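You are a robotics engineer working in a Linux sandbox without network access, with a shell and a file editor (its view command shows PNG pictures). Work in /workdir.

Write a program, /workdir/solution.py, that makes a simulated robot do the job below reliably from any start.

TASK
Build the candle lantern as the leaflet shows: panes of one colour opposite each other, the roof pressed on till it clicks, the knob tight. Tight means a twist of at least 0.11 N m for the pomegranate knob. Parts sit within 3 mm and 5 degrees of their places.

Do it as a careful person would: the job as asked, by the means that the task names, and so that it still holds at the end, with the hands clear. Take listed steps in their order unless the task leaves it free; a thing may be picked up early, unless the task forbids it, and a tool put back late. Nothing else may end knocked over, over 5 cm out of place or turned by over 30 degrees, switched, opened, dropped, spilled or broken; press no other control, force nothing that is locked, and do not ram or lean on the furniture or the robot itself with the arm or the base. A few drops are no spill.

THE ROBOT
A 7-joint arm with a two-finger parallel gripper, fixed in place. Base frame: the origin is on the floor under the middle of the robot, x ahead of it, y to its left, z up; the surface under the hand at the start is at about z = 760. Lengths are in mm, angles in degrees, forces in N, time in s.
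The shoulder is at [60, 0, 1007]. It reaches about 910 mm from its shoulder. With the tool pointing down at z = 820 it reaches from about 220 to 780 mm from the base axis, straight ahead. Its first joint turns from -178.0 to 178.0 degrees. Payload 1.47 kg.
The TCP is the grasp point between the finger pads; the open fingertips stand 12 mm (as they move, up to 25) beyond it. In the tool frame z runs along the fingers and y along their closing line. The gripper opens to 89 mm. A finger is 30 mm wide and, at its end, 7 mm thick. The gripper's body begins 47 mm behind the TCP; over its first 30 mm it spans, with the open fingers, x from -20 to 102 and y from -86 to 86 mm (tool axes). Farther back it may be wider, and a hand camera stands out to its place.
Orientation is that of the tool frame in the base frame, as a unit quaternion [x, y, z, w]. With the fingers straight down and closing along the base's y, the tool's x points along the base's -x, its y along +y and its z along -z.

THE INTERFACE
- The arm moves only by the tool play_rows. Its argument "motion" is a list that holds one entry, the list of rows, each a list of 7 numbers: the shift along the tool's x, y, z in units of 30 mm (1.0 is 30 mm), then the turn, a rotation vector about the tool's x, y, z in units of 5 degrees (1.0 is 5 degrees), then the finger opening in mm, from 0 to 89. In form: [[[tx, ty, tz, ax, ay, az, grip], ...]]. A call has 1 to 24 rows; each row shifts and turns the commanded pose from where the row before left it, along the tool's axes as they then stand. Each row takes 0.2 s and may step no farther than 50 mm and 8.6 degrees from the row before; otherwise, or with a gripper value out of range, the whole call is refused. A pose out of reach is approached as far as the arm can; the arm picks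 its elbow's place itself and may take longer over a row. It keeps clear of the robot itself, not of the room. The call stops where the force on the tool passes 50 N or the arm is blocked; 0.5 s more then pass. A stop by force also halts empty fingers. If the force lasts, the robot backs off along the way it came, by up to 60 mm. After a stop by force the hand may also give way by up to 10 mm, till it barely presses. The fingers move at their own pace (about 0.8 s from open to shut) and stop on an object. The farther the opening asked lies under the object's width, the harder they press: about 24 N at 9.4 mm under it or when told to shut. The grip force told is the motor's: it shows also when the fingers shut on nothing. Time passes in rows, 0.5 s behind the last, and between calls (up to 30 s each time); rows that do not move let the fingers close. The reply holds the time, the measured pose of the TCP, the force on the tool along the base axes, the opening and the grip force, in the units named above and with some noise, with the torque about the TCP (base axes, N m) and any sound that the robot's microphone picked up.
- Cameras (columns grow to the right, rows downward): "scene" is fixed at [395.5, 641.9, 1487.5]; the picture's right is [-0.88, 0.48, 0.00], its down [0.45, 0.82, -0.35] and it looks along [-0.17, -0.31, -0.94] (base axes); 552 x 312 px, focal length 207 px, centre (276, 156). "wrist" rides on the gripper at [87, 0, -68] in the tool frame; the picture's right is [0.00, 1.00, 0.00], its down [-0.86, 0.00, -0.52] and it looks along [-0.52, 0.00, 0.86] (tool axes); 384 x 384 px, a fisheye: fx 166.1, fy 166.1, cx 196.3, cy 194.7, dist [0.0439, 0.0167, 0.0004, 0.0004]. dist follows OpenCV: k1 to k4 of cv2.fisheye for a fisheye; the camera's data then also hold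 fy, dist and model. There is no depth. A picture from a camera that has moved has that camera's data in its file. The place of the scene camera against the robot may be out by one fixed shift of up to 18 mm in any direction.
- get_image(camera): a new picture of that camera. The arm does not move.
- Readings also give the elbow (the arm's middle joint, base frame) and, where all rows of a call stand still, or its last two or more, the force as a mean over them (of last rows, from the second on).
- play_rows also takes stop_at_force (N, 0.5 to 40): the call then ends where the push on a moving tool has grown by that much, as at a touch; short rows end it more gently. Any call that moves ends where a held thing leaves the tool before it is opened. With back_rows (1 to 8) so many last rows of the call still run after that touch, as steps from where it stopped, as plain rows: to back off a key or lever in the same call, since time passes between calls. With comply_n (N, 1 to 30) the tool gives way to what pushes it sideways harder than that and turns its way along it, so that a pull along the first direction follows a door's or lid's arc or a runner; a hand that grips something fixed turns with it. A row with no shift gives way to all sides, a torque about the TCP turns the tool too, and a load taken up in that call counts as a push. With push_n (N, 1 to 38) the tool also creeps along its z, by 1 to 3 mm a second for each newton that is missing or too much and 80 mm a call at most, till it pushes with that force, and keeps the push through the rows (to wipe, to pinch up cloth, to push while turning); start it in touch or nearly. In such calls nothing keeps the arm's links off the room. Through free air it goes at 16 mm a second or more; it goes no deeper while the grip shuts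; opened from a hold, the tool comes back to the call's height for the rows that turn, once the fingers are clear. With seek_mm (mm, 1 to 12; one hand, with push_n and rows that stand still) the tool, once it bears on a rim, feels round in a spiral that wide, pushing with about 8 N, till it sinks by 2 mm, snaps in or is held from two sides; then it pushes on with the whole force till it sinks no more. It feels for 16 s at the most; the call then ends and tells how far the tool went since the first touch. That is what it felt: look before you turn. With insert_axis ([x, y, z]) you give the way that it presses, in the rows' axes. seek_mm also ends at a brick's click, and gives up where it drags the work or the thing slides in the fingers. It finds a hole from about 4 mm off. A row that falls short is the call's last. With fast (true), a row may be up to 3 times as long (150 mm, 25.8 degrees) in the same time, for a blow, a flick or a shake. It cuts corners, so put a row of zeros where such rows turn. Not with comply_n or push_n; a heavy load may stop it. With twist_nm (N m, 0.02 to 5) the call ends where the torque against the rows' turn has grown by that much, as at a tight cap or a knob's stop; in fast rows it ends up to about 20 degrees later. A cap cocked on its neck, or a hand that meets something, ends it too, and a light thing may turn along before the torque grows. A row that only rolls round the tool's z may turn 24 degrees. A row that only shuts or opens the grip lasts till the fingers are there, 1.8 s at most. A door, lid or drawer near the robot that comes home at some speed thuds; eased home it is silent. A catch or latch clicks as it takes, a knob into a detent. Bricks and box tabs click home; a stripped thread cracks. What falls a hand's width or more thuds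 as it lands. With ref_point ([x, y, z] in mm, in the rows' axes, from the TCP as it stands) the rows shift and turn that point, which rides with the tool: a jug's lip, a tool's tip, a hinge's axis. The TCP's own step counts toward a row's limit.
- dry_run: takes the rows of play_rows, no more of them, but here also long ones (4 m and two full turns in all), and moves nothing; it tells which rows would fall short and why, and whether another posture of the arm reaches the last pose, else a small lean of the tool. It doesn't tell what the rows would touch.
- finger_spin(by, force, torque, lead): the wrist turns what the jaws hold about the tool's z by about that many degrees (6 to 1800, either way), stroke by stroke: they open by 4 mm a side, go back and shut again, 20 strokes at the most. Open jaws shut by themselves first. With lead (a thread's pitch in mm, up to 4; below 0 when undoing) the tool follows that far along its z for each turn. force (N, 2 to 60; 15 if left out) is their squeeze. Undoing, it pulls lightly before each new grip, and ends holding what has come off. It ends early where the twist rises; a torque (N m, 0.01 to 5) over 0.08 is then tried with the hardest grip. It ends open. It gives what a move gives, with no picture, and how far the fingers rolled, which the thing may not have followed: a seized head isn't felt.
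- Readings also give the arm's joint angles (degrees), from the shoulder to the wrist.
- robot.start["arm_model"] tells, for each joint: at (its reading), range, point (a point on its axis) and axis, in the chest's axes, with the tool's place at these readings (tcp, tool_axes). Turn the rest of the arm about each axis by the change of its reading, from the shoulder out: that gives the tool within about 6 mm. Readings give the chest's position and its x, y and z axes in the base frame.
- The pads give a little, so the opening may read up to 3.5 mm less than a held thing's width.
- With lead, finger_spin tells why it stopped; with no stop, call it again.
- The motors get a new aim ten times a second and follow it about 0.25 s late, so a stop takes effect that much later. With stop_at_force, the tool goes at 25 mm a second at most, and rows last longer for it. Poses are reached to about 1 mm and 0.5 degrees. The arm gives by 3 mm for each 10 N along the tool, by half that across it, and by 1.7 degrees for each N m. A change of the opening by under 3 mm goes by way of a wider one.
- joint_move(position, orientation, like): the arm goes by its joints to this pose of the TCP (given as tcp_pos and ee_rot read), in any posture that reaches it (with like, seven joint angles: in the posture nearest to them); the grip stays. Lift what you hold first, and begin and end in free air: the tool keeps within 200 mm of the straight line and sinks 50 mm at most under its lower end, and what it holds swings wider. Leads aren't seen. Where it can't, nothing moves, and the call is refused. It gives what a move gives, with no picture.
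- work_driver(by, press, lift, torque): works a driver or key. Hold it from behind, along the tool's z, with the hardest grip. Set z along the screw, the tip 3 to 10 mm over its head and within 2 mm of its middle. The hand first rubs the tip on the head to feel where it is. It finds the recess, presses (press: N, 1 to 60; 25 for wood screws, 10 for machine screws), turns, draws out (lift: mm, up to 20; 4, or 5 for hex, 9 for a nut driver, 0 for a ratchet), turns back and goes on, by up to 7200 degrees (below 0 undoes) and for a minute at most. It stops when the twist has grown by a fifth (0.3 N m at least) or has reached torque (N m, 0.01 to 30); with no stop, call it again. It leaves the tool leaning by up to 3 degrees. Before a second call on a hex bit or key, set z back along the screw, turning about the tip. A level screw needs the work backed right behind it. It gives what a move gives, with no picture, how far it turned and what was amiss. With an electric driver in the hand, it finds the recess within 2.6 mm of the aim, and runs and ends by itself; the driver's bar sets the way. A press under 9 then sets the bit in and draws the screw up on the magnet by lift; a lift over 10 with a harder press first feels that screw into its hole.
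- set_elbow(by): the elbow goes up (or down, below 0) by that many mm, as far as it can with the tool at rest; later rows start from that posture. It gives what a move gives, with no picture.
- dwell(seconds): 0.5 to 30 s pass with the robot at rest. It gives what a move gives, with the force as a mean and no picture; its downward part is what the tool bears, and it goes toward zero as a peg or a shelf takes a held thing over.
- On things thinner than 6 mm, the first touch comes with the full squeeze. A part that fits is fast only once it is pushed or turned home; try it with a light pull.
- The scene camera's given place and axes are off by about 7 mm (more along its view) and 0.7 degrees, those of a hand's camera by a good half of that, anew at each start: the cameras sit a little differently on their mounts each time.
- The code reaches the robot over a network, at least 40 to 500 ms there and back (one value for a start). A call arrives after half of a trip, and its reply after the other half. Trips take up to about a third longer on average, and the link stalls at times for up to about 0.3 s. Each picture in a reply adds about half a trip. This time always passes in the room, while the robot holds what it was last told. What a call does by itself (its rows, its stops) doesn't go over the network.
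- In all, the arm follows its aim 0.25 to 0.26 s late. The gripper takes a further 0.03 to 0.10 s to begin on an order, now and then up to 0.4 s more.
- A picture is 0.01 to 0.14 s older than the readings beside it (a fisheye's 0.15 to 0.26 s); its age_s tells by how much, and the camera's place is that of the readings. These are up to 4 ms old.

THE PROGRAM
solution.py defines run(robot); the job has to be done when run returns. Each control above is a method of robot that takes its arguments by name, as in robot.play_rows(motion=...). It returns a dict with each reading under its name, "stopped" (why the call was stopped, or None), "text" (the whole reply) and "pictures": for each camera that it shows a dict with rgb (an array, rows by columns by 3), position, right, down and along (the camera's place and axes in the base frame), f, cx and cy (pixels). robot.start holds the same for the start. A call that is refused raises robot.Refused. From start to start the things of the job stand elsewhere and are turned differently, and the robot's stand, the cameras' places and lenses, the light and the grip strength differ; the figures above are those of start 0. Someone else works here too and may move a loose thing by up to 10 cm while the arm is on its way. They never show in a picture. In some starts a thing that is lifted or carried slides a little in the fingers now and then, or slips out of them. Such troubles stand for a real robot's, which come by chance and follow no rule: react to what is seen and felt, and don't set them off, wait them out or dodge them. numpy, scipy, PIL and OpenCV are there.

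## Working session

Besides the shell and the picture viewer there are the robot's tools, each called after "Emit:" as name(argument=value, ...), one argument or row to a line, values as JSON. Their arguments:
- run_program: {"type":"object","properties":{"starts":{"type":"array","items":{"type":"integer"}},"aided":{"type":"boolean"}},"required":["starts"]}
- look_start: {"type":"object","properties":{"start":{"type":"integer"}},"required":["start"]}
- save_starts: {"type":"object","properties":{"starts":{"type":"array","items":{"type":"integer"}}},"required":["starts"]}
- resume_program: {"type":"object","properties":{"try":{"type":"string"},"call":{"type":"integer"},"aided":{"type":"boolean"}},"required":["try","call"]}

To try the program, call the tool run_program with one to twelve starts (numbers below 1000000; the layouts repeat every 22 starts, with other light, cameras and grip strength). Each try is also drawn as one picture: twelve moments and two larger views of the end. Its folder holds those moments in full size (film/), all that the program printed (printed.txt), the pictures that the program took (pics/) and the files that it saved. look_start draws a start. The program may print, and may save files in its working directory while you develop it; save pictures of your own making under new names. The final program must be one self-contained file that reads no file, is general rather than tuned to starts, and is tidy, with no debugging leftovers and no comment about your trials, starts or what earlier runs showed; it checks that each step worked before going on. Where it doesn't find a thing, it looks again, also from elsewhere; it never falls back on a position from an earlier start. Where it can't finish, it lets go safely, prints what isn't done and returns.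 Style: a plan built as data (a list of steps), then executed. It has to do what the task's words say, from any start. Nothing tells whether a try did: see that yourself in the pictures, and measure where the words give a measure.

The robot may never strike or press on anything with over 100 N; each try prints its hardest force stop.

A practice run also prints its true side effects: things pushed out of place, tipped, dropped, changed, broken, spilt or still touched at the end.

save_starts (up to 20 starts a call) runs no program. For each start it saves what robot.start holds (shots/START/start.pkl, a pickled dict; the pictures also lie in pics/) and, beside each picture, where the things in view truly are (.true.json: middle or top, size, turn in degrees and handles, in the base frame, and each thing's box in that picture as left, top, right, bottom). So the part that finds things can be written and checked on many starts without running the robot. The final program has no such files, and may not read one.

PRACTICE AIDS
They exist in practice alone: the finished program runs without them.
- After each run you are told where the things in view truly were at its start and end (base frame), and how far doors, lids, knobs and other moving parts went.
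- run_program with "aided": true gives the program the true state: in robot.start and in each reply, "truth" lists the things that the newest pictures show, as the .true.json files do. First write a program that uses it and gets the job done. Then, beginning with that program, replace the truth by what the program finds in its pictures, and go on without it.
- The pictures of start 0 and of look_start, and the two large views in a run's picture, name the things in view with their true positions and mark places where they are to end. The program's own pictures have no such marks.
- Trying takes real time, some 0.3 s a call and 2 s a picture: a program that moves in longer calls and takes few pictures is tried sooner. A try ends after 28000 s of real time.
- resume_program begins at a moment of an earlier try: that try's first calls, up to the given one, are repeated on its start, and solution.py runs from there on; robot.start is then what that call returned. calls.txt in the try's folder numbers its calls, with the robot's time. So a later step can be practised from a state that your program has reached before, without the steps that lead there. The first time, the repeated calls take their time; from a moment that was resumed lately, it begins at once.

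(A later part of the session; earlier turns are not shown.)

Emit:
run_program(
  starts=[6,9,17,19,20,21,24,25,30,35,37,40],
  aided=true,
)

```text
start 6: the program ran to its end; ended at 950 s after 494 calls; force stops 1, the hardest at 50 N; side effects: none; picture: runs/034_start6/film.png
truly, at the start (base frame, mm): lantern frame middle [325.0, 449.0, 819.0], turned -43.0 degrees; lantern candle middle [298.0, 200.0, 786.0], turned -97.0 degrees; red glass pane middle [46.0, 530.0, 821.0], turned -45.0 degrees; green glass pane middle [87.0, 571.0, 821.0], turned -45.0 degrees; red glass pane middle [170.0, 652.0, 821.0], turned -45.0 degrees; green glass pane middle [129.0, 612.0, 821.0], turned -45.0 degrees; lantern roof middle [524.0, 57.0, 793.0], turned -153.0 degrees; pomegranate knob middle [219.0, 372.0, 780.0], turned -106.0 degrees; lantern roof board middle [477.0, 306.0, 764.0], turned -45.0 degrees
truly, at the end (base frame, mm): lantern frame middle [325.0, 449.0, 819.0], turned -43.0 degrees; lantern roof middle [325.0, 449.0, 903.0], turned -133.0 degrees; pomegranate knob middle [325.0, 449.0, 949.0], turned -144.0 degrees; lantern roof board middle [477.0, 306.0, 764.0], turned -45.0 degrees; glass pane board middle [106.0, 589.0, 773.0], turned -45.0 degrees; lantern leaflet middle [634.0, 571.0, 893.0], turned -45.0 degrees
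[538] knob: the hand met something on its way
[569] knob: the hand met something above the knob
[948] knob: in place

start 9: the program ran to its end; ended at 847 s after 416 calls; force stops 0; side effects: none; picture: runs/034_start9/film.png
truly, at the start (base frame, mm): lantern frame middle [443.0, 158.0, 819.0], turned 141.0 degrees; lantern candle middle [379.0, 12.0, 786.0], turned -69.0 degrees; red glass pane middle [363.0, 401.0, 821.0], turned -88.0 degrees; green glass pane middle [421.0, 404.0, 821.0], turned -88.0 degrees; red glass pane middle [537.0, 409.0, 821.0], turned -88.0 degrees; green glass pane middle [479.0, 406.0, 821.0], turned -88.0 degrees; lantern roof middle [504.0, -76.0, 802.0], turned 156.0 degrees; pomegranate knob middle [430.0, -211.0, 789.0], turned -29.0 degrees; glass pane board middle [450.0, 405.0, 773.0], turned -88.0 degrees
truly, at the end (base frame, mm): lantern frame middle [443.0, 158.0, 819.0], turned 141.0 degrees; green glass pane middle [414.0, 122.0, 826.0], turned 141.0 degrees; red glass pane middle [480.0, 128.0, 826.0], turned -128.0 degrees; lantern roof middle [443.0, 158.0, 903.0], turned -129.0 degrees; pomegranate knob middle [443.0, 158.0, 949.0], turned 12.0 degrees; glass pane board middle [450.0, 405.0, 773.0], turned -88.0 degrees; lantern roof board middle [445.0, -140.0, 764.0], turned -90.0 degrees; lantern leaflet middle [760.0, -50.0, 893.0], turned -90.0 degrees
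[532] knob: the fingers closed to 0 mm instead of 30 mm
[845] knob: in place

start 17: the program ran to its end; ended at 716 s after 418 calls; force stops 0; side effects: none; picture: runs/034_start17/film.png
truly, at the start (base frame, mm): lantern frame middle [499.0, 186.0, 819.0], turned -1.0 degrees; lantern candle middle [293.0, -197.0, 786.0], turned -125.0 degrees; red glass pane middle [364.0, 399.0, 821.0], turned -86.0 degrees; green glass pane middle [422.0, 403.0, 821.0], turned -86.0 degrees; red glass pane middle [537.0, 410.0, 821.0], turned -86.0 degrees; green glass pane middle [480.0, 406.0, 821.0], turned -86.0 degrees; lantern roof middle [374.0, -22.0, 802.0], turned 6.0 degrees; pomegranate knob middle [372.0, 83.0, 780.0], turned 114.0 degrees; lantern roof board middle [483.0, -75.0, 764.0], turned -93.0 degrees; lantern leaflet middle [801.0, 1.0, 893.0], turned -90.0 degrees; spoon rest middle [625.0, -270.0, 774.0], turned -6.0 degrees; glass pane board middle [451.0, 405.0, 773.0], turned -86.0 degrees
truly, at the end (base frame, mm): lantern frame middle [499.0, 186.0, 819.0], turned -1.0 degrees; red glass pane middle [500.0, 233.0, 826.0], turned 179.0 degrees; green glass pane middle [453.0, 187.0, 826.0], turned -91.0 degrees; lantern roof middle [499.0, 186.0, 903.0], turned -1.0 degrees; pomegranate knob middle [499.0, 186.0, 949.0], turned 141.0 degrees; glass pane board middle [450.0, 405.0, 773.0], turned -86.0 degrees; lantern roof board middle [483.0, -75.0, 764.0], turned -93.0 degrees; lantern leaflet middle [801.0, 1.0, 893.0], turned -90.0 degrees
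[715] knob: in place

start 19: the program ran to its end; ended at 786 s after 455 calls; force stops 0; side effects: none; picture: runs/034_start19/film.png
truly, at the start (base frame, mm): lantern frame middle [415.0, 129.0, 819.0], turned -32.0 degrees; lantern candle middle [371.0, -20.0, 795.0], turned -37.0 degrees; red glass pane middle [380.0, 417.0, 821.0], turned -87.0 degrees; green glass pane middle [438.0, 420.0, 821.0], turned -87.0 degrees; red glass pane middle [554.0, 426.0, 821.0], turned -87.0 degrees; green glass pane middle [496.0, 423.0, 821.0], turned -87.0 degrees; lantern roof middle [497.0, -90.0, 802.0], turned -103.0 degrees; pomegranate knob middle [346.0, -170.0, 789.0], turned -107.0 degrees; glass pane board middle [467.0, 421.0, 773.0], turned -87.0 degrees
truly, at the end (base frame, mm): lantern frame middle [415.0, 128.0, 819.0], turned -32.0 degrees; green glass pane middle [391.0, 89.0, 826.0], turned 148.0 degrees; lantern roof middle [415.0, 128.0, 903.0], turned -31.0 degrees; pomegranate knob middle [415.0, 128.0, 949.0], turned -57.0 degrees; lantern roof board middle [433.0, -90.0, 764.0], turned -89.0 degrees; glass pane board middle [468.0, 422.0, 773.0], turned -87.0 degrees; lantern leaflet middle [776.0, 14.0, 893.0], turned -86.0 degrees
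[784] knob: in place

start 20: the program ran to its end; ended at 874 s after 437 calls; force stops 0; side effects: none; picture: runs/034_start20/film.png
truly, at the start (base frame, mm): lantern frame middle [417.0, 212.0, 819.0], turned 71.0 degrees; lantern candle middle [282.0, -119.0, 790.0], turned 149.0 degrees; red glass pane middle [399.0, 411.0, 821.0], turned -86.0 degrees; green glass pane middle [457.0, 415.0, 821.0], turned -86.0 degrees; red glass pane middle [572.0, 423.0, 821.0], turned -86.0 degrees; green glass pane middle [515.0, 419.0, 821.0], turned -86.0 degrees; lantern roof middle [389.0, -171.0, 799.0], turned 179.0 degrees; pomegranate knob middle [343.0, 74.0, 780.0], turned 58.0 degrees; lantern roof board middle [432.0, -42.0, 764.0], turned -90.0 degrees; lantern leaflet middle [771.0, 69.0, 893.0], turned -84.0 degrees; spoon rest middle [625.0, -220.0, 774.0], turned -6.0 degrees; glass pane board middle [486.0, 417.0, 773.0], turned -86.0 degrees
truly, at the end (base frame, mm): lantern frame middle [417.0, 212.0, 819.0], turned 71.0 degrees; red glass pane middle [372.0, 228.0, 826.0], turned -109.0 degrees; green glass pane middle [431.0, 257.0, 826.0], turned 161.0 degrees; lantern roof middle [417.0, 212.0, 903.0], turned -109.0 degrees; pomegranate knob middle [417.0, 212.0, 949.0], turned 72.0 degrees; glass pane board middle [485.0, 417.0, 773.0], turned -86.0 degrees; lantern roof board middle [432.0, -42.0, 764.0], turned -90.0 degrees; lantern leaflet middle [771.0, 69.0, 893.0], turned -84.0 degrees
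[872] knob: in place

start 21: the program ran to its end; ended at 811 s after 428 calls; force stops 0; side effects: none; picture: runs/034_start21/film.png
truly, at the start (base frame, mm): lantern frame middle [316.0, 447.0, 819.0], turned -124.0 degrees; lantern candle middle [218.0, 354.0, 786.0], turned 158.0 degrees; red glass pane middle [121.0, 532.0, 821.0], turned -45.0 degrees; green glass pane middle [161.0, 573.0, 821.0], turned -45.0 degrees; red glass pane middle [243.0, 656.0, 821.0], turned -45.0 degrees; green glass pane middle [202.0, 615.0, 821.0], turned -45.0 degrees; lantern roof middle [531.0, 311.0, 802.0], turned -136.0 degrees; pomegranate knob middle [332.0, 300.0, 780.0], turned -111.0 degrees; glass pane board middle [182.0, 594.0, 773.0], turned -45.0 degrees
truly, at the end (base frame, mm): lantern frame middle [316.0, 447.0, 819.0], turned -124.0 degrees; lantern roof middle [316.0, 447.0, 903.0], turned -124.0 degrees; pomegranate knob middle [316.0, 447.0, 949.0], turned -106.0 degrees; glass pane board middle [181.0, 594.0, 773.0], turned -45.0 degrees; lantern roof board middle [510.0, 246.0, 764.0], turned -47.0 degrees; lantern leaflet middle [659.0, 538.0, 893.0], turned -45.0 degrees
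[809] knob: in place

start 24: the program ran to its end; ended at 947 s after 461 calls; force stops 0; side effects: none; picture: runs/034_start24/film.png
truly, at the start (base frame, mm): lantern frame middle [278.0, 380.0, 819.0], turned -178.0 degrees; lantern candle middle [425.0, 340.0, 786.0], turned 102.0 degrees; red glass pane middle [80.0, 545.0, 821.0], turned -46.0 degrees; green glass pane middle [122.0, 585.0, 821.0], turned -46.0 degrees; red glass pane middle [205.0, 666.0, 821.0], turned -46.0 degrees; green glass pane middle [164.0, 626.0, 821.0], turned -46.0 degrees; lantern roof middle [491.0, 197.0, 802.0], turned -49.0 degrees; pomegranate knob middle [322.0, 241.0, 780.0], turned -158.0 degrees; lantern roof board middle [484.0, 216.0, 764.0], turned -45.0 degrees
truly, at the end (base frame, mm): lantern frame middle [277.0, 380.0, 819.0], turned -178.0 degrees; green glass pane middle [275.0, 427.0, 826.0], turned -178.0 degrees; lantern roof middle [277.0, 380.0, 903.0], turned 2.0 degrees; pomegranate knob middle [277.0, 380.0, 949.0], turned -107.0 degrees; lantern roof board middle [484.0, 216.0, 764.0], turned -45.0 degrees; glass pane board middle [142.0, 605.0, 773.0], turned -46.0 degrees; lantern leaflet middle [643.0, 502.0, 893.0], turned -45.0 degrees
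[943] knob: in place

start 25: the program ran to its end; ended at 737 s after 411 calls; force stops 0; side effects: none; picture: runs/034_start25/film.png
truly, at the start (base frame, mm): lantern frame middle [331.0, 533.0, 819.0], turned 137.0 degrees; lantern candle middle [175.0, 461.0, 786.0], turned -96.0 degrees; red glass pane middle [50.0, 601.0, 821.0], turned -55.0 degrees; green glass pane middle [97.0, 634.0, 821.0], turned -55.0 degrees; red glass pane middle [192.0, 700.0, 821.0], turned -55.0 degrees; green glass pane middle [145.0, 667.0, 821.0], turned -55.0 degrees; lantern roof middle [431.0, 347.0, 802.0], turned -132.0 degrees; pomegranate knob middle [359.0, 234.0, 789.0], turned -74.0 degrees; glass pane board middle [121.0, 650.0, 773.0], turned -55.0 degrees
truly, at the end (base frame, mm): lantern frame middle [331.0, 533.0, 819.0], turned 137.0 degrees; lantern roof middle [331.0, 533.0, 903.0], turned -134.0 degrees; pomegranate knob middle [331.0, 533.0, 949.0], turned -54.0 degrees; lantern leaflet middle [601.0, 623.0, 893.0], turned -40.0 degrees; lantern roof board middle [436.0, 326.0, 764.0], turned -48.0 degrees; glass pane board middle [121.0, 650.0, 773.0], turned -55.0 degrees
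[736] knob: in place

start 30: the program ran to its end; ended at 932 s after 515 calls; force stops 0; side effects: none; picture: runs/034_start30/film.png
truly, at the start (base frame, mm): lantern frame middle [408.0, 193.0, 819.0], turned 116.0 degrees; lantern candle middle [337.0, -212.0, 790.0], turned 74.0 degrees; red glass pane middle [356.0, 463.0, 821.0], turned -88.0 degrees; green glass pane middle [414.0, 466.0, 821.0], turned -88.0 degrees; red glass pane middle [530.0, 471.0, 821.0], turned -88.0 degrees; green glass pane middle [472.0, 468.0, 821.0], turned -88.0 degrees; lantern roof middle [490.0, -100.0, 802.0], turned -82.0 degrees; pomegranate knob middle [453.0, 39.0, 775.0], turned 159.0 degrees; lantern roof board middle [445.0, -90.0, 764.0], turned -90.0 degrees; lantern leaflet middle [767.0, 6.0, 893.0], turned -94.0 degrees
truly, at the end (base frame, mm): lantern frame middle [408.0, 193.0, 819.0], turned 116.0 degrees; red glass pane middle [387.0, 237.0, 826.0], turned -154.0 degrees; lantern roof middle [408.0, 193.0, 903.0], turned -64.0 degrees; pomegranate knob middle [408.0, 193.0, 949.0], turned -50.0 degrees; glass pane board middle [443.0, 467.0, 773.0], turned -87.0 degrees; lantern roof board middle [445.0, -90.0, 764.0], turned -90.0 degrees
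[930] knob: in place

start 35: the program ran to its end; ended at 955 s after 513 calls; force stops 0; side effects: none; picture: runs/034_start35/film.png
truly, at the start (base frame, mm): lantern frame middle [297.0, 296.0, 819.0], turned -36.0 degrees; lantern candle middle [386.0, 230.0, 786.0], turned 134.0 degrees; red glass pane middle [97.0, 495.0, 821.0], turned -63.0 degrees; green glass pane middle [149.0, 522.0, 821.0], turned -63.0 degrees; red glass pane middle [252.0, 575.0, 821.0], turned -63.0 degrees; green glass pane middle [200.0, 549.0, 821.0], turned -63.0 degrees; lantern roof middle [585.0, 51.0, 799.0], turned 128.0 degrees; pomegranate knob middle [444.0, 274.0, 775.0], turned 18.0 degrees; glass pane board middle [175.0, 535.0, 773.0], turned -63.0 degrees
truly, at the end (base frame, mm): lantern frame middle [317.0, 373.0, 819.0], turned -35.0 degrees; green glass pane middle [345.0, 411.0, 826.0], turned -35.0 degrees; lantern roof middle [317.0, 373.0, 903.0], turned 145.0 degrees; pomegranate knob middle [317.0, 373.0, 949.0], turned 87.0 degrees; glass pane board middle [175.0, 535.0, 773.0], turned -63.0 degrees; lantern roof board middle [520.0, 181.0, 764.0], turned -45.0 degrees; lantern leaflet middle [685.0, 492.0, 893.0], turned -38.0 degrees
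[625] knob: the part slipped out of the fingers
[952] knob: in place

start 37: the program ran to its end; ended at 1162 s after 626 calls; force stops 0; side effects: lantern knob was dropped, not set down; lantern candle was dropped, not set down; picture: runs/034_start37/film.png
truly, at the start (base frame, mm): lantern frame middle [277.0, 365.0, 819.0], turned 50.0 degrees; lantern candle middle [325.0, 282.0, 780.0], turned -130.0 degrees; red glass pane middle [115.0, 592.0, 821.0], turned -70.0 degrees; green glass pane middle [170.0, 612.0, 821.0], turned -70.0 degrees; red glass pane middle [279.0, 652.0, 821.0], turned -70.0 degrees; green glass pane middle [224.0, 632.0, 821.0], turned -70.0 degrees; lantern roof middle [531.0, 263.0, 802.0], turned 154.0 degrees; pomegranate knob middle [401.0, 389.0, 780.0], turned 95.0 degrees; lantern roof board middle [528.0, 262.0, 764.0], turned -48.0 degrees
truly, at the end (base frame, mm): lantern frame middle [277.0, 365.0, 819.0], turned 50.0 degrees; green glass pane middle [307.0, 401.0, 826.0], turned -40.0 degrees; lantern roof middle [277.0, 365.0, 903.0], turned 140.0 degrees; pomegranate knob middle [277.0, 365.0, 949.0], turned 81.0 degrees; glass pane board middle [197.0, 622.0, 773.0], turned -70.0 degrees; lantern roof board middle [528.0, 262.0, 764.0], turned -48.0 degrees
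truly, parts that move: left hot plate heat dial turns from 210 (shut) to 0 (open) degrees: 210 at the start, 210 to 210 on the way, 210 at the end
[127] candle: the part slipped out of the fingers
[647] knob: the part slipped out of the fingers
[759] knob: there is nothing between the fingers
[1159] knob: in place

start 40: the program ran to its end; ended at 930 s after 463 calls; force stops 0; side effects: none; picture: runs/034_start40/film.png
truly, at the start (base frame, mm): lantern frame middle [404.0, 437.0, 819.0], turned -37.0 degrees; lantern candle middle [459.0, 300.0, 790.0], turned 150.0 degrees; red glass pane middle [154.0, 528.0, 821.0], turned -38.0 degrees; green glass pane middle [190.0, 574.0, 821.0], turned -38.0 degrees; red glass pane middle [261.0, 666.0, 821.0], turned -38.0 degrees; green glass pane middle [225.0, 620.0, 821.0], turned -38.0 degrees; lantern roof middle [590.0, 74.0, 800.0], turned 179.0 degrees; pomegranate knob middle [322.0, 345.0, 780.0], turned 7.0 degrees; lantern roof board middle [542.0, 214.0, 764.0], turned -42.0 degrees
truly, at the end (base frame, mm): lantern frame middle [404.0, 437.0, 819.0], turned -37.0 degrees; green glass pane middle [431.0, 475.0, 826.0], turned 143.0 degrees; lantern roof middle [404.0, 437.0, 903.0], turned -127.0 degrees; pomegranate knob middle [404.0, 437.0, 949.0], turned 53.0 degrees; glass pane board middle [207.0, 597.0, 773.0], turned -38.0 degrees; lantern leaflet middle [719.0, 533.0, 893.0], turned -39.0 degrees; lantern roof board middle [542.0, 214.0, 764.0], turned -42.0 degrees
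[928] knob: in place
```

```bash
cd /workdir; echo == 6; awk '/roof: in place/{f=1} f' runs/034_start6/log.txt | cut -c1-200 | head -32; echo == 37; head -32 runs/034_start37/log.txt | cut -c1-200;  awk '/roof: in place/{f=1} f' runs/034_start37/log.txt | cut -c1-200 | head -42; for s in 9 35; do echo == $s;  awk '/roof: in place/{f=1} f' runs/034_start$s/log.txt | cut -c1-200 | head -14; done;  for s in 6 9 17 19 20 21 24 25 30 35 37 40; do echo "== $s: pops $(grep 'heard pop' runs/034_start$s/log.txt | cut -d' ' -f1 | tr '\n' ' ') screws $(grep  'screw' runs/034_start$s/log.txt | awk '{printf "%s%s ", substr($3,1,1), $3=="True"?$NF:""}') touches $(grep -c touch runs/034_start$s/log.txt)"; done
```

```text
== 6
[514] roof: in place
[525]    rack err [-0.7 -0.7] 0.1 moved [0.3 2.6]
[525]  #41 knob 0.85 [218.2 372.1 781.5] y17.2 t0.1 (err [-0.8  0.1  1.5] y-106 t0); []
[528]    elbow [29.1, -14.9, 35.1, 128.9, 9.7, 63.9, 51.8] -> [29.1, -14.9, 35.1, 128.9, 9.7, 63.9, 51.8] None
[530]    elbow [29.1, -14.9, 35.1, 128.9, 9.7, 63.9, 51.8] -> [29.1, -14.9, 35.1, 128.9, 9.7, 63.9, 51.8] None
[538]    stopped stopped in row 5: the force on the tool passed its limit at 50 N (the readings are from af [217.6, 371.8, 836.1] 41.6
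[538] knob: the hand met something on its way
[552]    rack err [-0.8 -0.9] 0.2 moved [0.1 0.2]
[552]  #43 knob 0.83 [218.2 371.8 782.2] y1.5 t0.0 (err [-0.8 -0.2  2.2] y-106 t0); []
[554]    elbow [28.7, -15.2, 35.6, 129.3, 10.1, 63.3, 51.9] -> [28.6, -15.2, 35.6, 129.3, 10.1, 63.3, 51.9] None
[557]    elbow [28.6, -15.2, 35.6, 129.3, 10.1, 63.3, 51.9] -> [28.6, -15.2, 35.6, 129.3, 10.1, 63.3, 51.9] None
[567]    touch [-0.2 -0.4 14.5] 6
[569]    touch [-0.5 -0.5 43.5] 6
[569] knob: the hand met something above the knob
[582]    rack err [-0.7 -0.9] 0.1 moved [-0.1  0. ]
[582]  #45 knob 0.84 [218.3 371.8 781.1] y-11.1 t0.0 (err [-0.7 -0.2  1.1] y-106 t0); []
[585]    elbow [28.1, -15.6, 35.7, 129.7, 10.3, 63.2, 51.3] -> [28.1, -15.6, 35.7, 129.7, 10.3, 63.2, 51.3] None
[585]   no way
[586]    elbow [28.1, -15.6, 35.7, 129.7, 10.3, 63.2, 51.3] -> [28.1, -15.6, 35.7, 129.7, 10.3, 63.2, 51.3] None
[586]   way [399.1  66.6 793.5  27.3  11.5  22.2] [594.4  43.3 801.3   2.1   0.9  25. ] [-5.6  0.  32.4] 30.0
[598]    elbow [28.1, -15.6, 35.7, 129.7, 10.3, 63.2, 51.3] -> [28.1, -15.6, 35.7, 129.7, 10.3, 63.2, 51.3] None
[625]  #46 hold [-0.7  0.   0.5] [-0.   0.1 -0. ] true [-0.4  0.1  1.4] 0
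[636]    touch [0.5 1.1 8.4] 2.5
[653]  #48 knob 0.73 [497.1 412.2 788.9] y1.2 t0.0 (err [-0.9 -0.8 -0.1] y-156 t0); []
[677]  #49 hold [ 0.  -0.  -0.9] [-0.   0.2  0. ] true [0.5 1.1 0.4] 0
[693]    touch [ 0.  -0.1  9.1] 3
[700]    screw False 974.3 [323.3 449.4 973.3] -97
[724]    screw False 970.4 [324.5 448.5 969.8] -98
[749]    heard pop [325.5, 450.2, 969.0]
[749]    screw False 970.0 [324.6 449.9 969.2] -98
[762]    heard snap [324.1, 448.6, 936.8]
[786]    screw False 969.4 [324.2 448.9 968.6] -98
== 37
[1]    elbow None -> [49.0, -30.4, -20.8, 125.5, -10.4, 83.4, -147.9] None
[33]    elbow [21.8, -12.3, 35.5, 120.1, 7.5, 70.5, 53.6] -> [21.8, -12.3, 35.5, 120.1, 7.5, 70.5, 53.6] None
[51]    elbow [27.9, -19.8, 33.6, 147.2, 13.4, 30.5, 1.4] -> [59.4, -16.7, 1.7, 147.3, -6.6, 30.1, 16.2] None
[60] calib 0.83 [277.  364.2 819.8] y49.9 t0.1 (err [-0.  -0.8  0.8] y50 t0) [ 3.3 -0.8 -0.4] [-1.5  6.9  0.2]
[60] stock {'frame': (276, 364), 'rack': (197, 621), 'candle': (324, 281), 'first red pane': (115, 591), 'second red pane': (278, 651), 'first green pane': (169, 611), 'second green pane': (224, 631),
[100]  #11 candle 0.91 [325.  281.3 779.7] y-130.1 t90.1 (err [-0.  -0.7 -0.3] y-130 t90); []
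[100]   no way
[100]   way [386.3  47.1 789.  -87.2   9.9  -0.5] [466.2  19.5 798.8  -0.   -0.   -9.9] [ 9.2  0.  28.4] 40.0
[127]    stopped stopped in row 6: the held thing left the tool; the commanded pose is now the measured one [322.8, 282.3, 937.3] 0.0
[127] candle: the part slipped out of the fingers
[137]  #13 candle 0.84 [345.2 240.1 779.3] y3.3 t89.5 (err [ 0.2 -0.9 -0.7] y-177 t90); []
[148]  #15 candle 0.91 [344.9 240.5 780.6] y3.1 t91.3 (err [-0.1 -0.5  0.6] y-177 t90); []
[148]   way [359.5  37.3 790.4  55.8  34.2  23.3] [476.8  18.7 818.2 -36.4  29.7 -40.3] [10.3  0.  48.6] 40.0
[170]    elbow [98.7, -40.8, -88.6, 163.7, 1.6, 12.4, -86.0] -> [90.6, -16.2, -69.0, 158.5, 62.2, 27.4, -128.9] None
[182]  #16 hold [-1.6  0.   1.6] [ 0.   0.3 -0. ] true [-1.2 -0.7  1. ] 1
[188]    touch [0.9 0.1 8.3] 2.5
[192]    elbow [29.8, 52.9, -36.2, 70.2, 39.8, 115.6, 10.7] -> [17.4, 48.4, -15.1, 71.1, 28.3, 110.2, 18.0] None
[204]  #18 candle 0.84 [503.6 156.1 795.2] y14.2 t0.4 (err [ 0.6 -0.9  0.2] y99 t0); []
[224]  #19 hold [-0.   0.  -0.9] [-0.   0.2 -0. ] true [ 0.3 -0.8  0.5] 1
[239]    touch [ 0.6 -0.5 11.1] 4
[253]    seat 0.92
[253]  #21 in place? True [277.2 363.5 800.9] y51.3 t0.3 (err [ 0.2 -0.5  0.9] y116 t0)
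[253] candle: in place
[262]    rack err [0.5 0. ] 0.3 moved [-0.  -0.1]
[262]  #23 first red pane 0.87 [115.5 591.1 821.4] y110.2 t0.3 (err [ 0.5 -0.9  0.4] y-70 t0); []
[283]  #24 hold [0. 0. 0.] [ 0. -0.  0.] true [ 0.4 -0.1  0.4] 0
[301]    touch [-0.5 -0.6 10.2] 4
[312]    seat 0.70
[312]  #26 in place? True [241.  394.9 826.4] y49.8 t0.2 (err [ 1.  -0.1  0.4] y-130 t0)
[312] first red pane: in place
[321]    rack err [ 1.  -0.3] 0.1 moved [-0.5  0.3]
[321]  #28 second red pane 0.87 [278.6 651.  821.5] y110.4 t0.3 (err [-0.4 -1.   0.5] y-70 t0); []
[564] roof: in place
[574]  #48 knob 0.84 [401.5 388.8 780.7] y5.6 t0.1 (err [ 0.5 -0.2  0.7] y95 t0); []
[574]   no way
[574]   way [520.9  48.7 793.9   1.9  -0.5 -15. ] [618.3  36.6 802.8   5.8  -1.5 -14.9] [ 3.4  0.  33.2] 30.0
[602]  #49 hold [ 0.4  0.  -0.4] [ 0.  0. -0.] true [ 0.3 -0.1  0.2] 0
[614]    touch [0.2 0.1 8.2] 2.5
[630]  #51 knob 0.81 [553.8 365.9 789.7] y19.1 t0.5 (err [-0.2 -1.1  0.7] y87 t0); []
[647]    heard thud [551.3, 367.3, 1000.5]
[647]    stopped stopped in row 9: the held thing left the tool; the commanded pose is now the measured one [551.3, 367.3, 1000.5] 0.0
[647] knob: the part slipped out of the fingers
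[658]  #53 knob 0.65 [530.2 318.  785.2] y-1.1 t0.0 (err [ 0.2 -1.   0.2] y-100 t117); []
[669]  #55 knob 0.69 [529.9 317.7 783.6] y8.3 t0.2 (err [-0.1 -1.3 -1.4] y-100 t117); []
[691]  #56 hold [0. 0. 0.] [0. 0. 0.] true [ 1.1 -0.1 -0.2] 117
[691]  #56 hold NOT SEEN
[704]    touch [ 0.3 -0.5  2.4] 3
[711]    screw False 968.2 [277.  363.9 968.2] -92
[730]    screw False 971.8 [277.1 364.3 971.8] -91
[747]    screw False 971.4 [277.3 364.4 971.3] -91
[748]    heard thud [277.2, 365.0, 971.0]
[759] knob: there is nothing between the fingers
[771]    rack err [ 0.6 -0.8] 0.6 moved [0.3 0.2]
[771]  #58 knob 0.75 [349.9 274.7 777.7] y175.3 t73.1 (err [-0.1 -0.3  2.7] y-22 t73); []
[782]  #60 knob 0.78 [349.7 274.3 776.6] y175.2 t73.1 (err [-0.3 -0.7  1.6] y-22 t73); []
[782]   no way
[782]   way [ 402.6   43.   794.7 -134.9   18.8   -1.6] [638.2  25.8 802.8  40.   -7.6  -9.1] [17.8  0.  26.1] 30.0
[826]  #61 hold [ 0.6 -0.   1.6] [ 0. -0. -0.] true [ 1.7 -0.2  2.1] 74
[835]    touch [0.1 1.2 8.1] 2.5
[849]  #63 knob 0.81 [635.4 279.4 784.4] y-23.8 t73.0 (err [ 0.4 -0.6  0.4] y127 t73); []
[849]   way [634.1  25.5 799.8  40.7  24.8  28.8] [537.9  35.7 801.1   6.6  -4.  -34.8] [12.6  0.  31.5] 30.0
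[871]    elbow [-19.9, 39.2, 45.1, 113.5, 14.9, 12.6, -67.9] -> [-7.2, 33.7, 32.4, 111.4, 39.6, 16.8, -85.5] None
[880]  #64 hold [-0.7 -0.  -0. ] [ 0. -0. -0.] true [ 0.2 -0.3  0.1] 0
[886]    touch [0.5 0.1 7.5] 2.5
[902]  #66 knob 0.76 [488.5 305.8 789.5] y12.4 t0.0 (err [ 0.5 -0.2  0.5] y69 t0); []
[924]  #67 hold [ 0.   0.  -0.1] [0.  0.2 0. ] true [ 1.  -0.6  1. ] 0
[941]    touch [-0.2  0.1  8.1] 3
[948]    screw False 966.1 [277.5 363.7 965.3] -90
[966]    screw False 971.2 [276.9 364.1 970.3] -91
[985]    screw False 971.2 [276.7 364.1 970.6] -91
[1003]    screw False 970.2 [276.7 364.3 969.3] -91
[1026]    screw False 968.8 [276.6 364.1 968.6] -91
[1044]    screw False 969.0 [276.9 363.9 968.8] -91
[1061]    screw False 968.7 [277.  364.1 968. ] -91
== 9
[501] roof: in place
[516]  #41 knob 0.78 [ 430.7 -210.3  789.6] y13.1 t0.5 (err [0.7 0.7 0.6] y-29 t0); []
[532] knob: the fingers closed to 0 mm instead of 30 mm
[547]  #43 knob 0.81 [ 371.2 -150.3  789. ] y9.6 t0.6 (err [ 0.2  0.7 -0. ] y-33 t0); []
[558]  #45 knob 0.80 [ 371.1 -150.6  789.4] y17.0 t0.4 (err [0.1 0.4 0.4] y-33 t0); []
[582]  #46 hold [ 0.  -0.   0.4] [-0.   0.2 -0. ] true [-0.1  0.2  0.7] 0
[593]    heard pop [443.3, 156.6, 964.8]
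[593]    touch [-0.5 -0.2  7.6] 3
[600]    screw False 964.7 [443.7 159.2 964.2] -94
[613]    heard snap [443.3, 157.2, 936.5]
[639]    screw False 971.1 [443.9 158.4 970.4] -94
[660]    screw False 970.6 [444.1 158.4 969.9] -93
[679]    screw False 970.1 [443.6 158.8 969.2] -93
[698]    screw False 970.1 [443.7 158.6 969.2] -93
== 35
[483] roof: in place
[493]  #41 knob 0.84 [444.2 272.9 774.4] y-132.4 t73.2 (err [ 0.2 -1.1 -0.6] y18 t73); []
[493]   no way
[527]  #42 hold [-0.   0.  -1.2] [ 0.  -0.1 -0. ] true [ 0.2 -0.9 -0.9] 73
[537]    touch [-0.4  0.4  8.1] 2.5
[551]  #44 knob 0.84 [499.8  73.1 784.1] y-40.9 t72.9 (err [ 0.8 -0.9  0.1] y110 t73); []
[551]   way [440.3   8.8 799.5  40.3  24.5  29. ] [534.2  15.2 801.3  -0.1   0.1 -35. ] [12.6  0.  31.5] 30.0
[574]    elbow [96.0, -26.8, -91.6, 151.9, 45.3, 2.1, -95.9] -> [103.5, -11.3, -98.0, 147.2, 76.0, 15.4, -118.1] None
[583]  #45 hold [-0.2  0.  -0.2] [ 0.  -0.1 -0. ] true [ 0.  -1.2  0.6] 1
[590]    touch [ 1.1 -0.3  7.7] 2.5
[594]    elbow [31.0, 57.7, -31.1, 56.6, 20.7, 106.4, -10.9] -> [28.7, 56.7, -26.3, 56.7, 17.3, 105.8, -9.1] None
[602]    elbow [53.9, 17.7, -42.1, 110.7, 14.2, 56.9, 50.1] -> [30.0, 14.1, -15.9, 110.8, 4.7, 55.7, 56.8] None
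[608]  #47 knob 0.81 [564.6 135.6 788.7] y7.0 t0.5 (err [ 0.6 -1.4 -0.3] y42 t0); []
[625] knob: the part slipped out of the fingers
== 6: pops [749]  screws F F F F F F F F F T-74 T85  touches 9
== 9: pops [593]  screws F F F F F F F F F F T91 T90  touches 7
== 17: pops [473] [512] [550]  screws F F F F F F F F F T-72 T90  touches 7
== 19: pops [530] [743]  screws F F F F F F F F F F T90 T91  touches 9
== 20: pops [590] [655]  screws F F F F F F F F F F T89 T87  touches 7
== 21: pops [580]  screws F F F F F F F F F T-74 T87  touches 7
== 24: pops [622] [698] [820]  screws F F F F F F F F F T-69 T93  touches 10
== 25: pops [497]  screws F F F F F F F F F T-78 T81  touches 6
== 30: pops [658] [754]  screws F F F F F F F F F F T91 T73  touches 10
== 35: pops [680] [716] [787] [844]  screws F F F F F F F F F T-71 T93  touches 11
== 37: pops  screws F F F F F F F F F F F F F T88 T85  touches 12
== 40: pops [661]  screws F F F F F F F F F F T80 T76  touches 8
```

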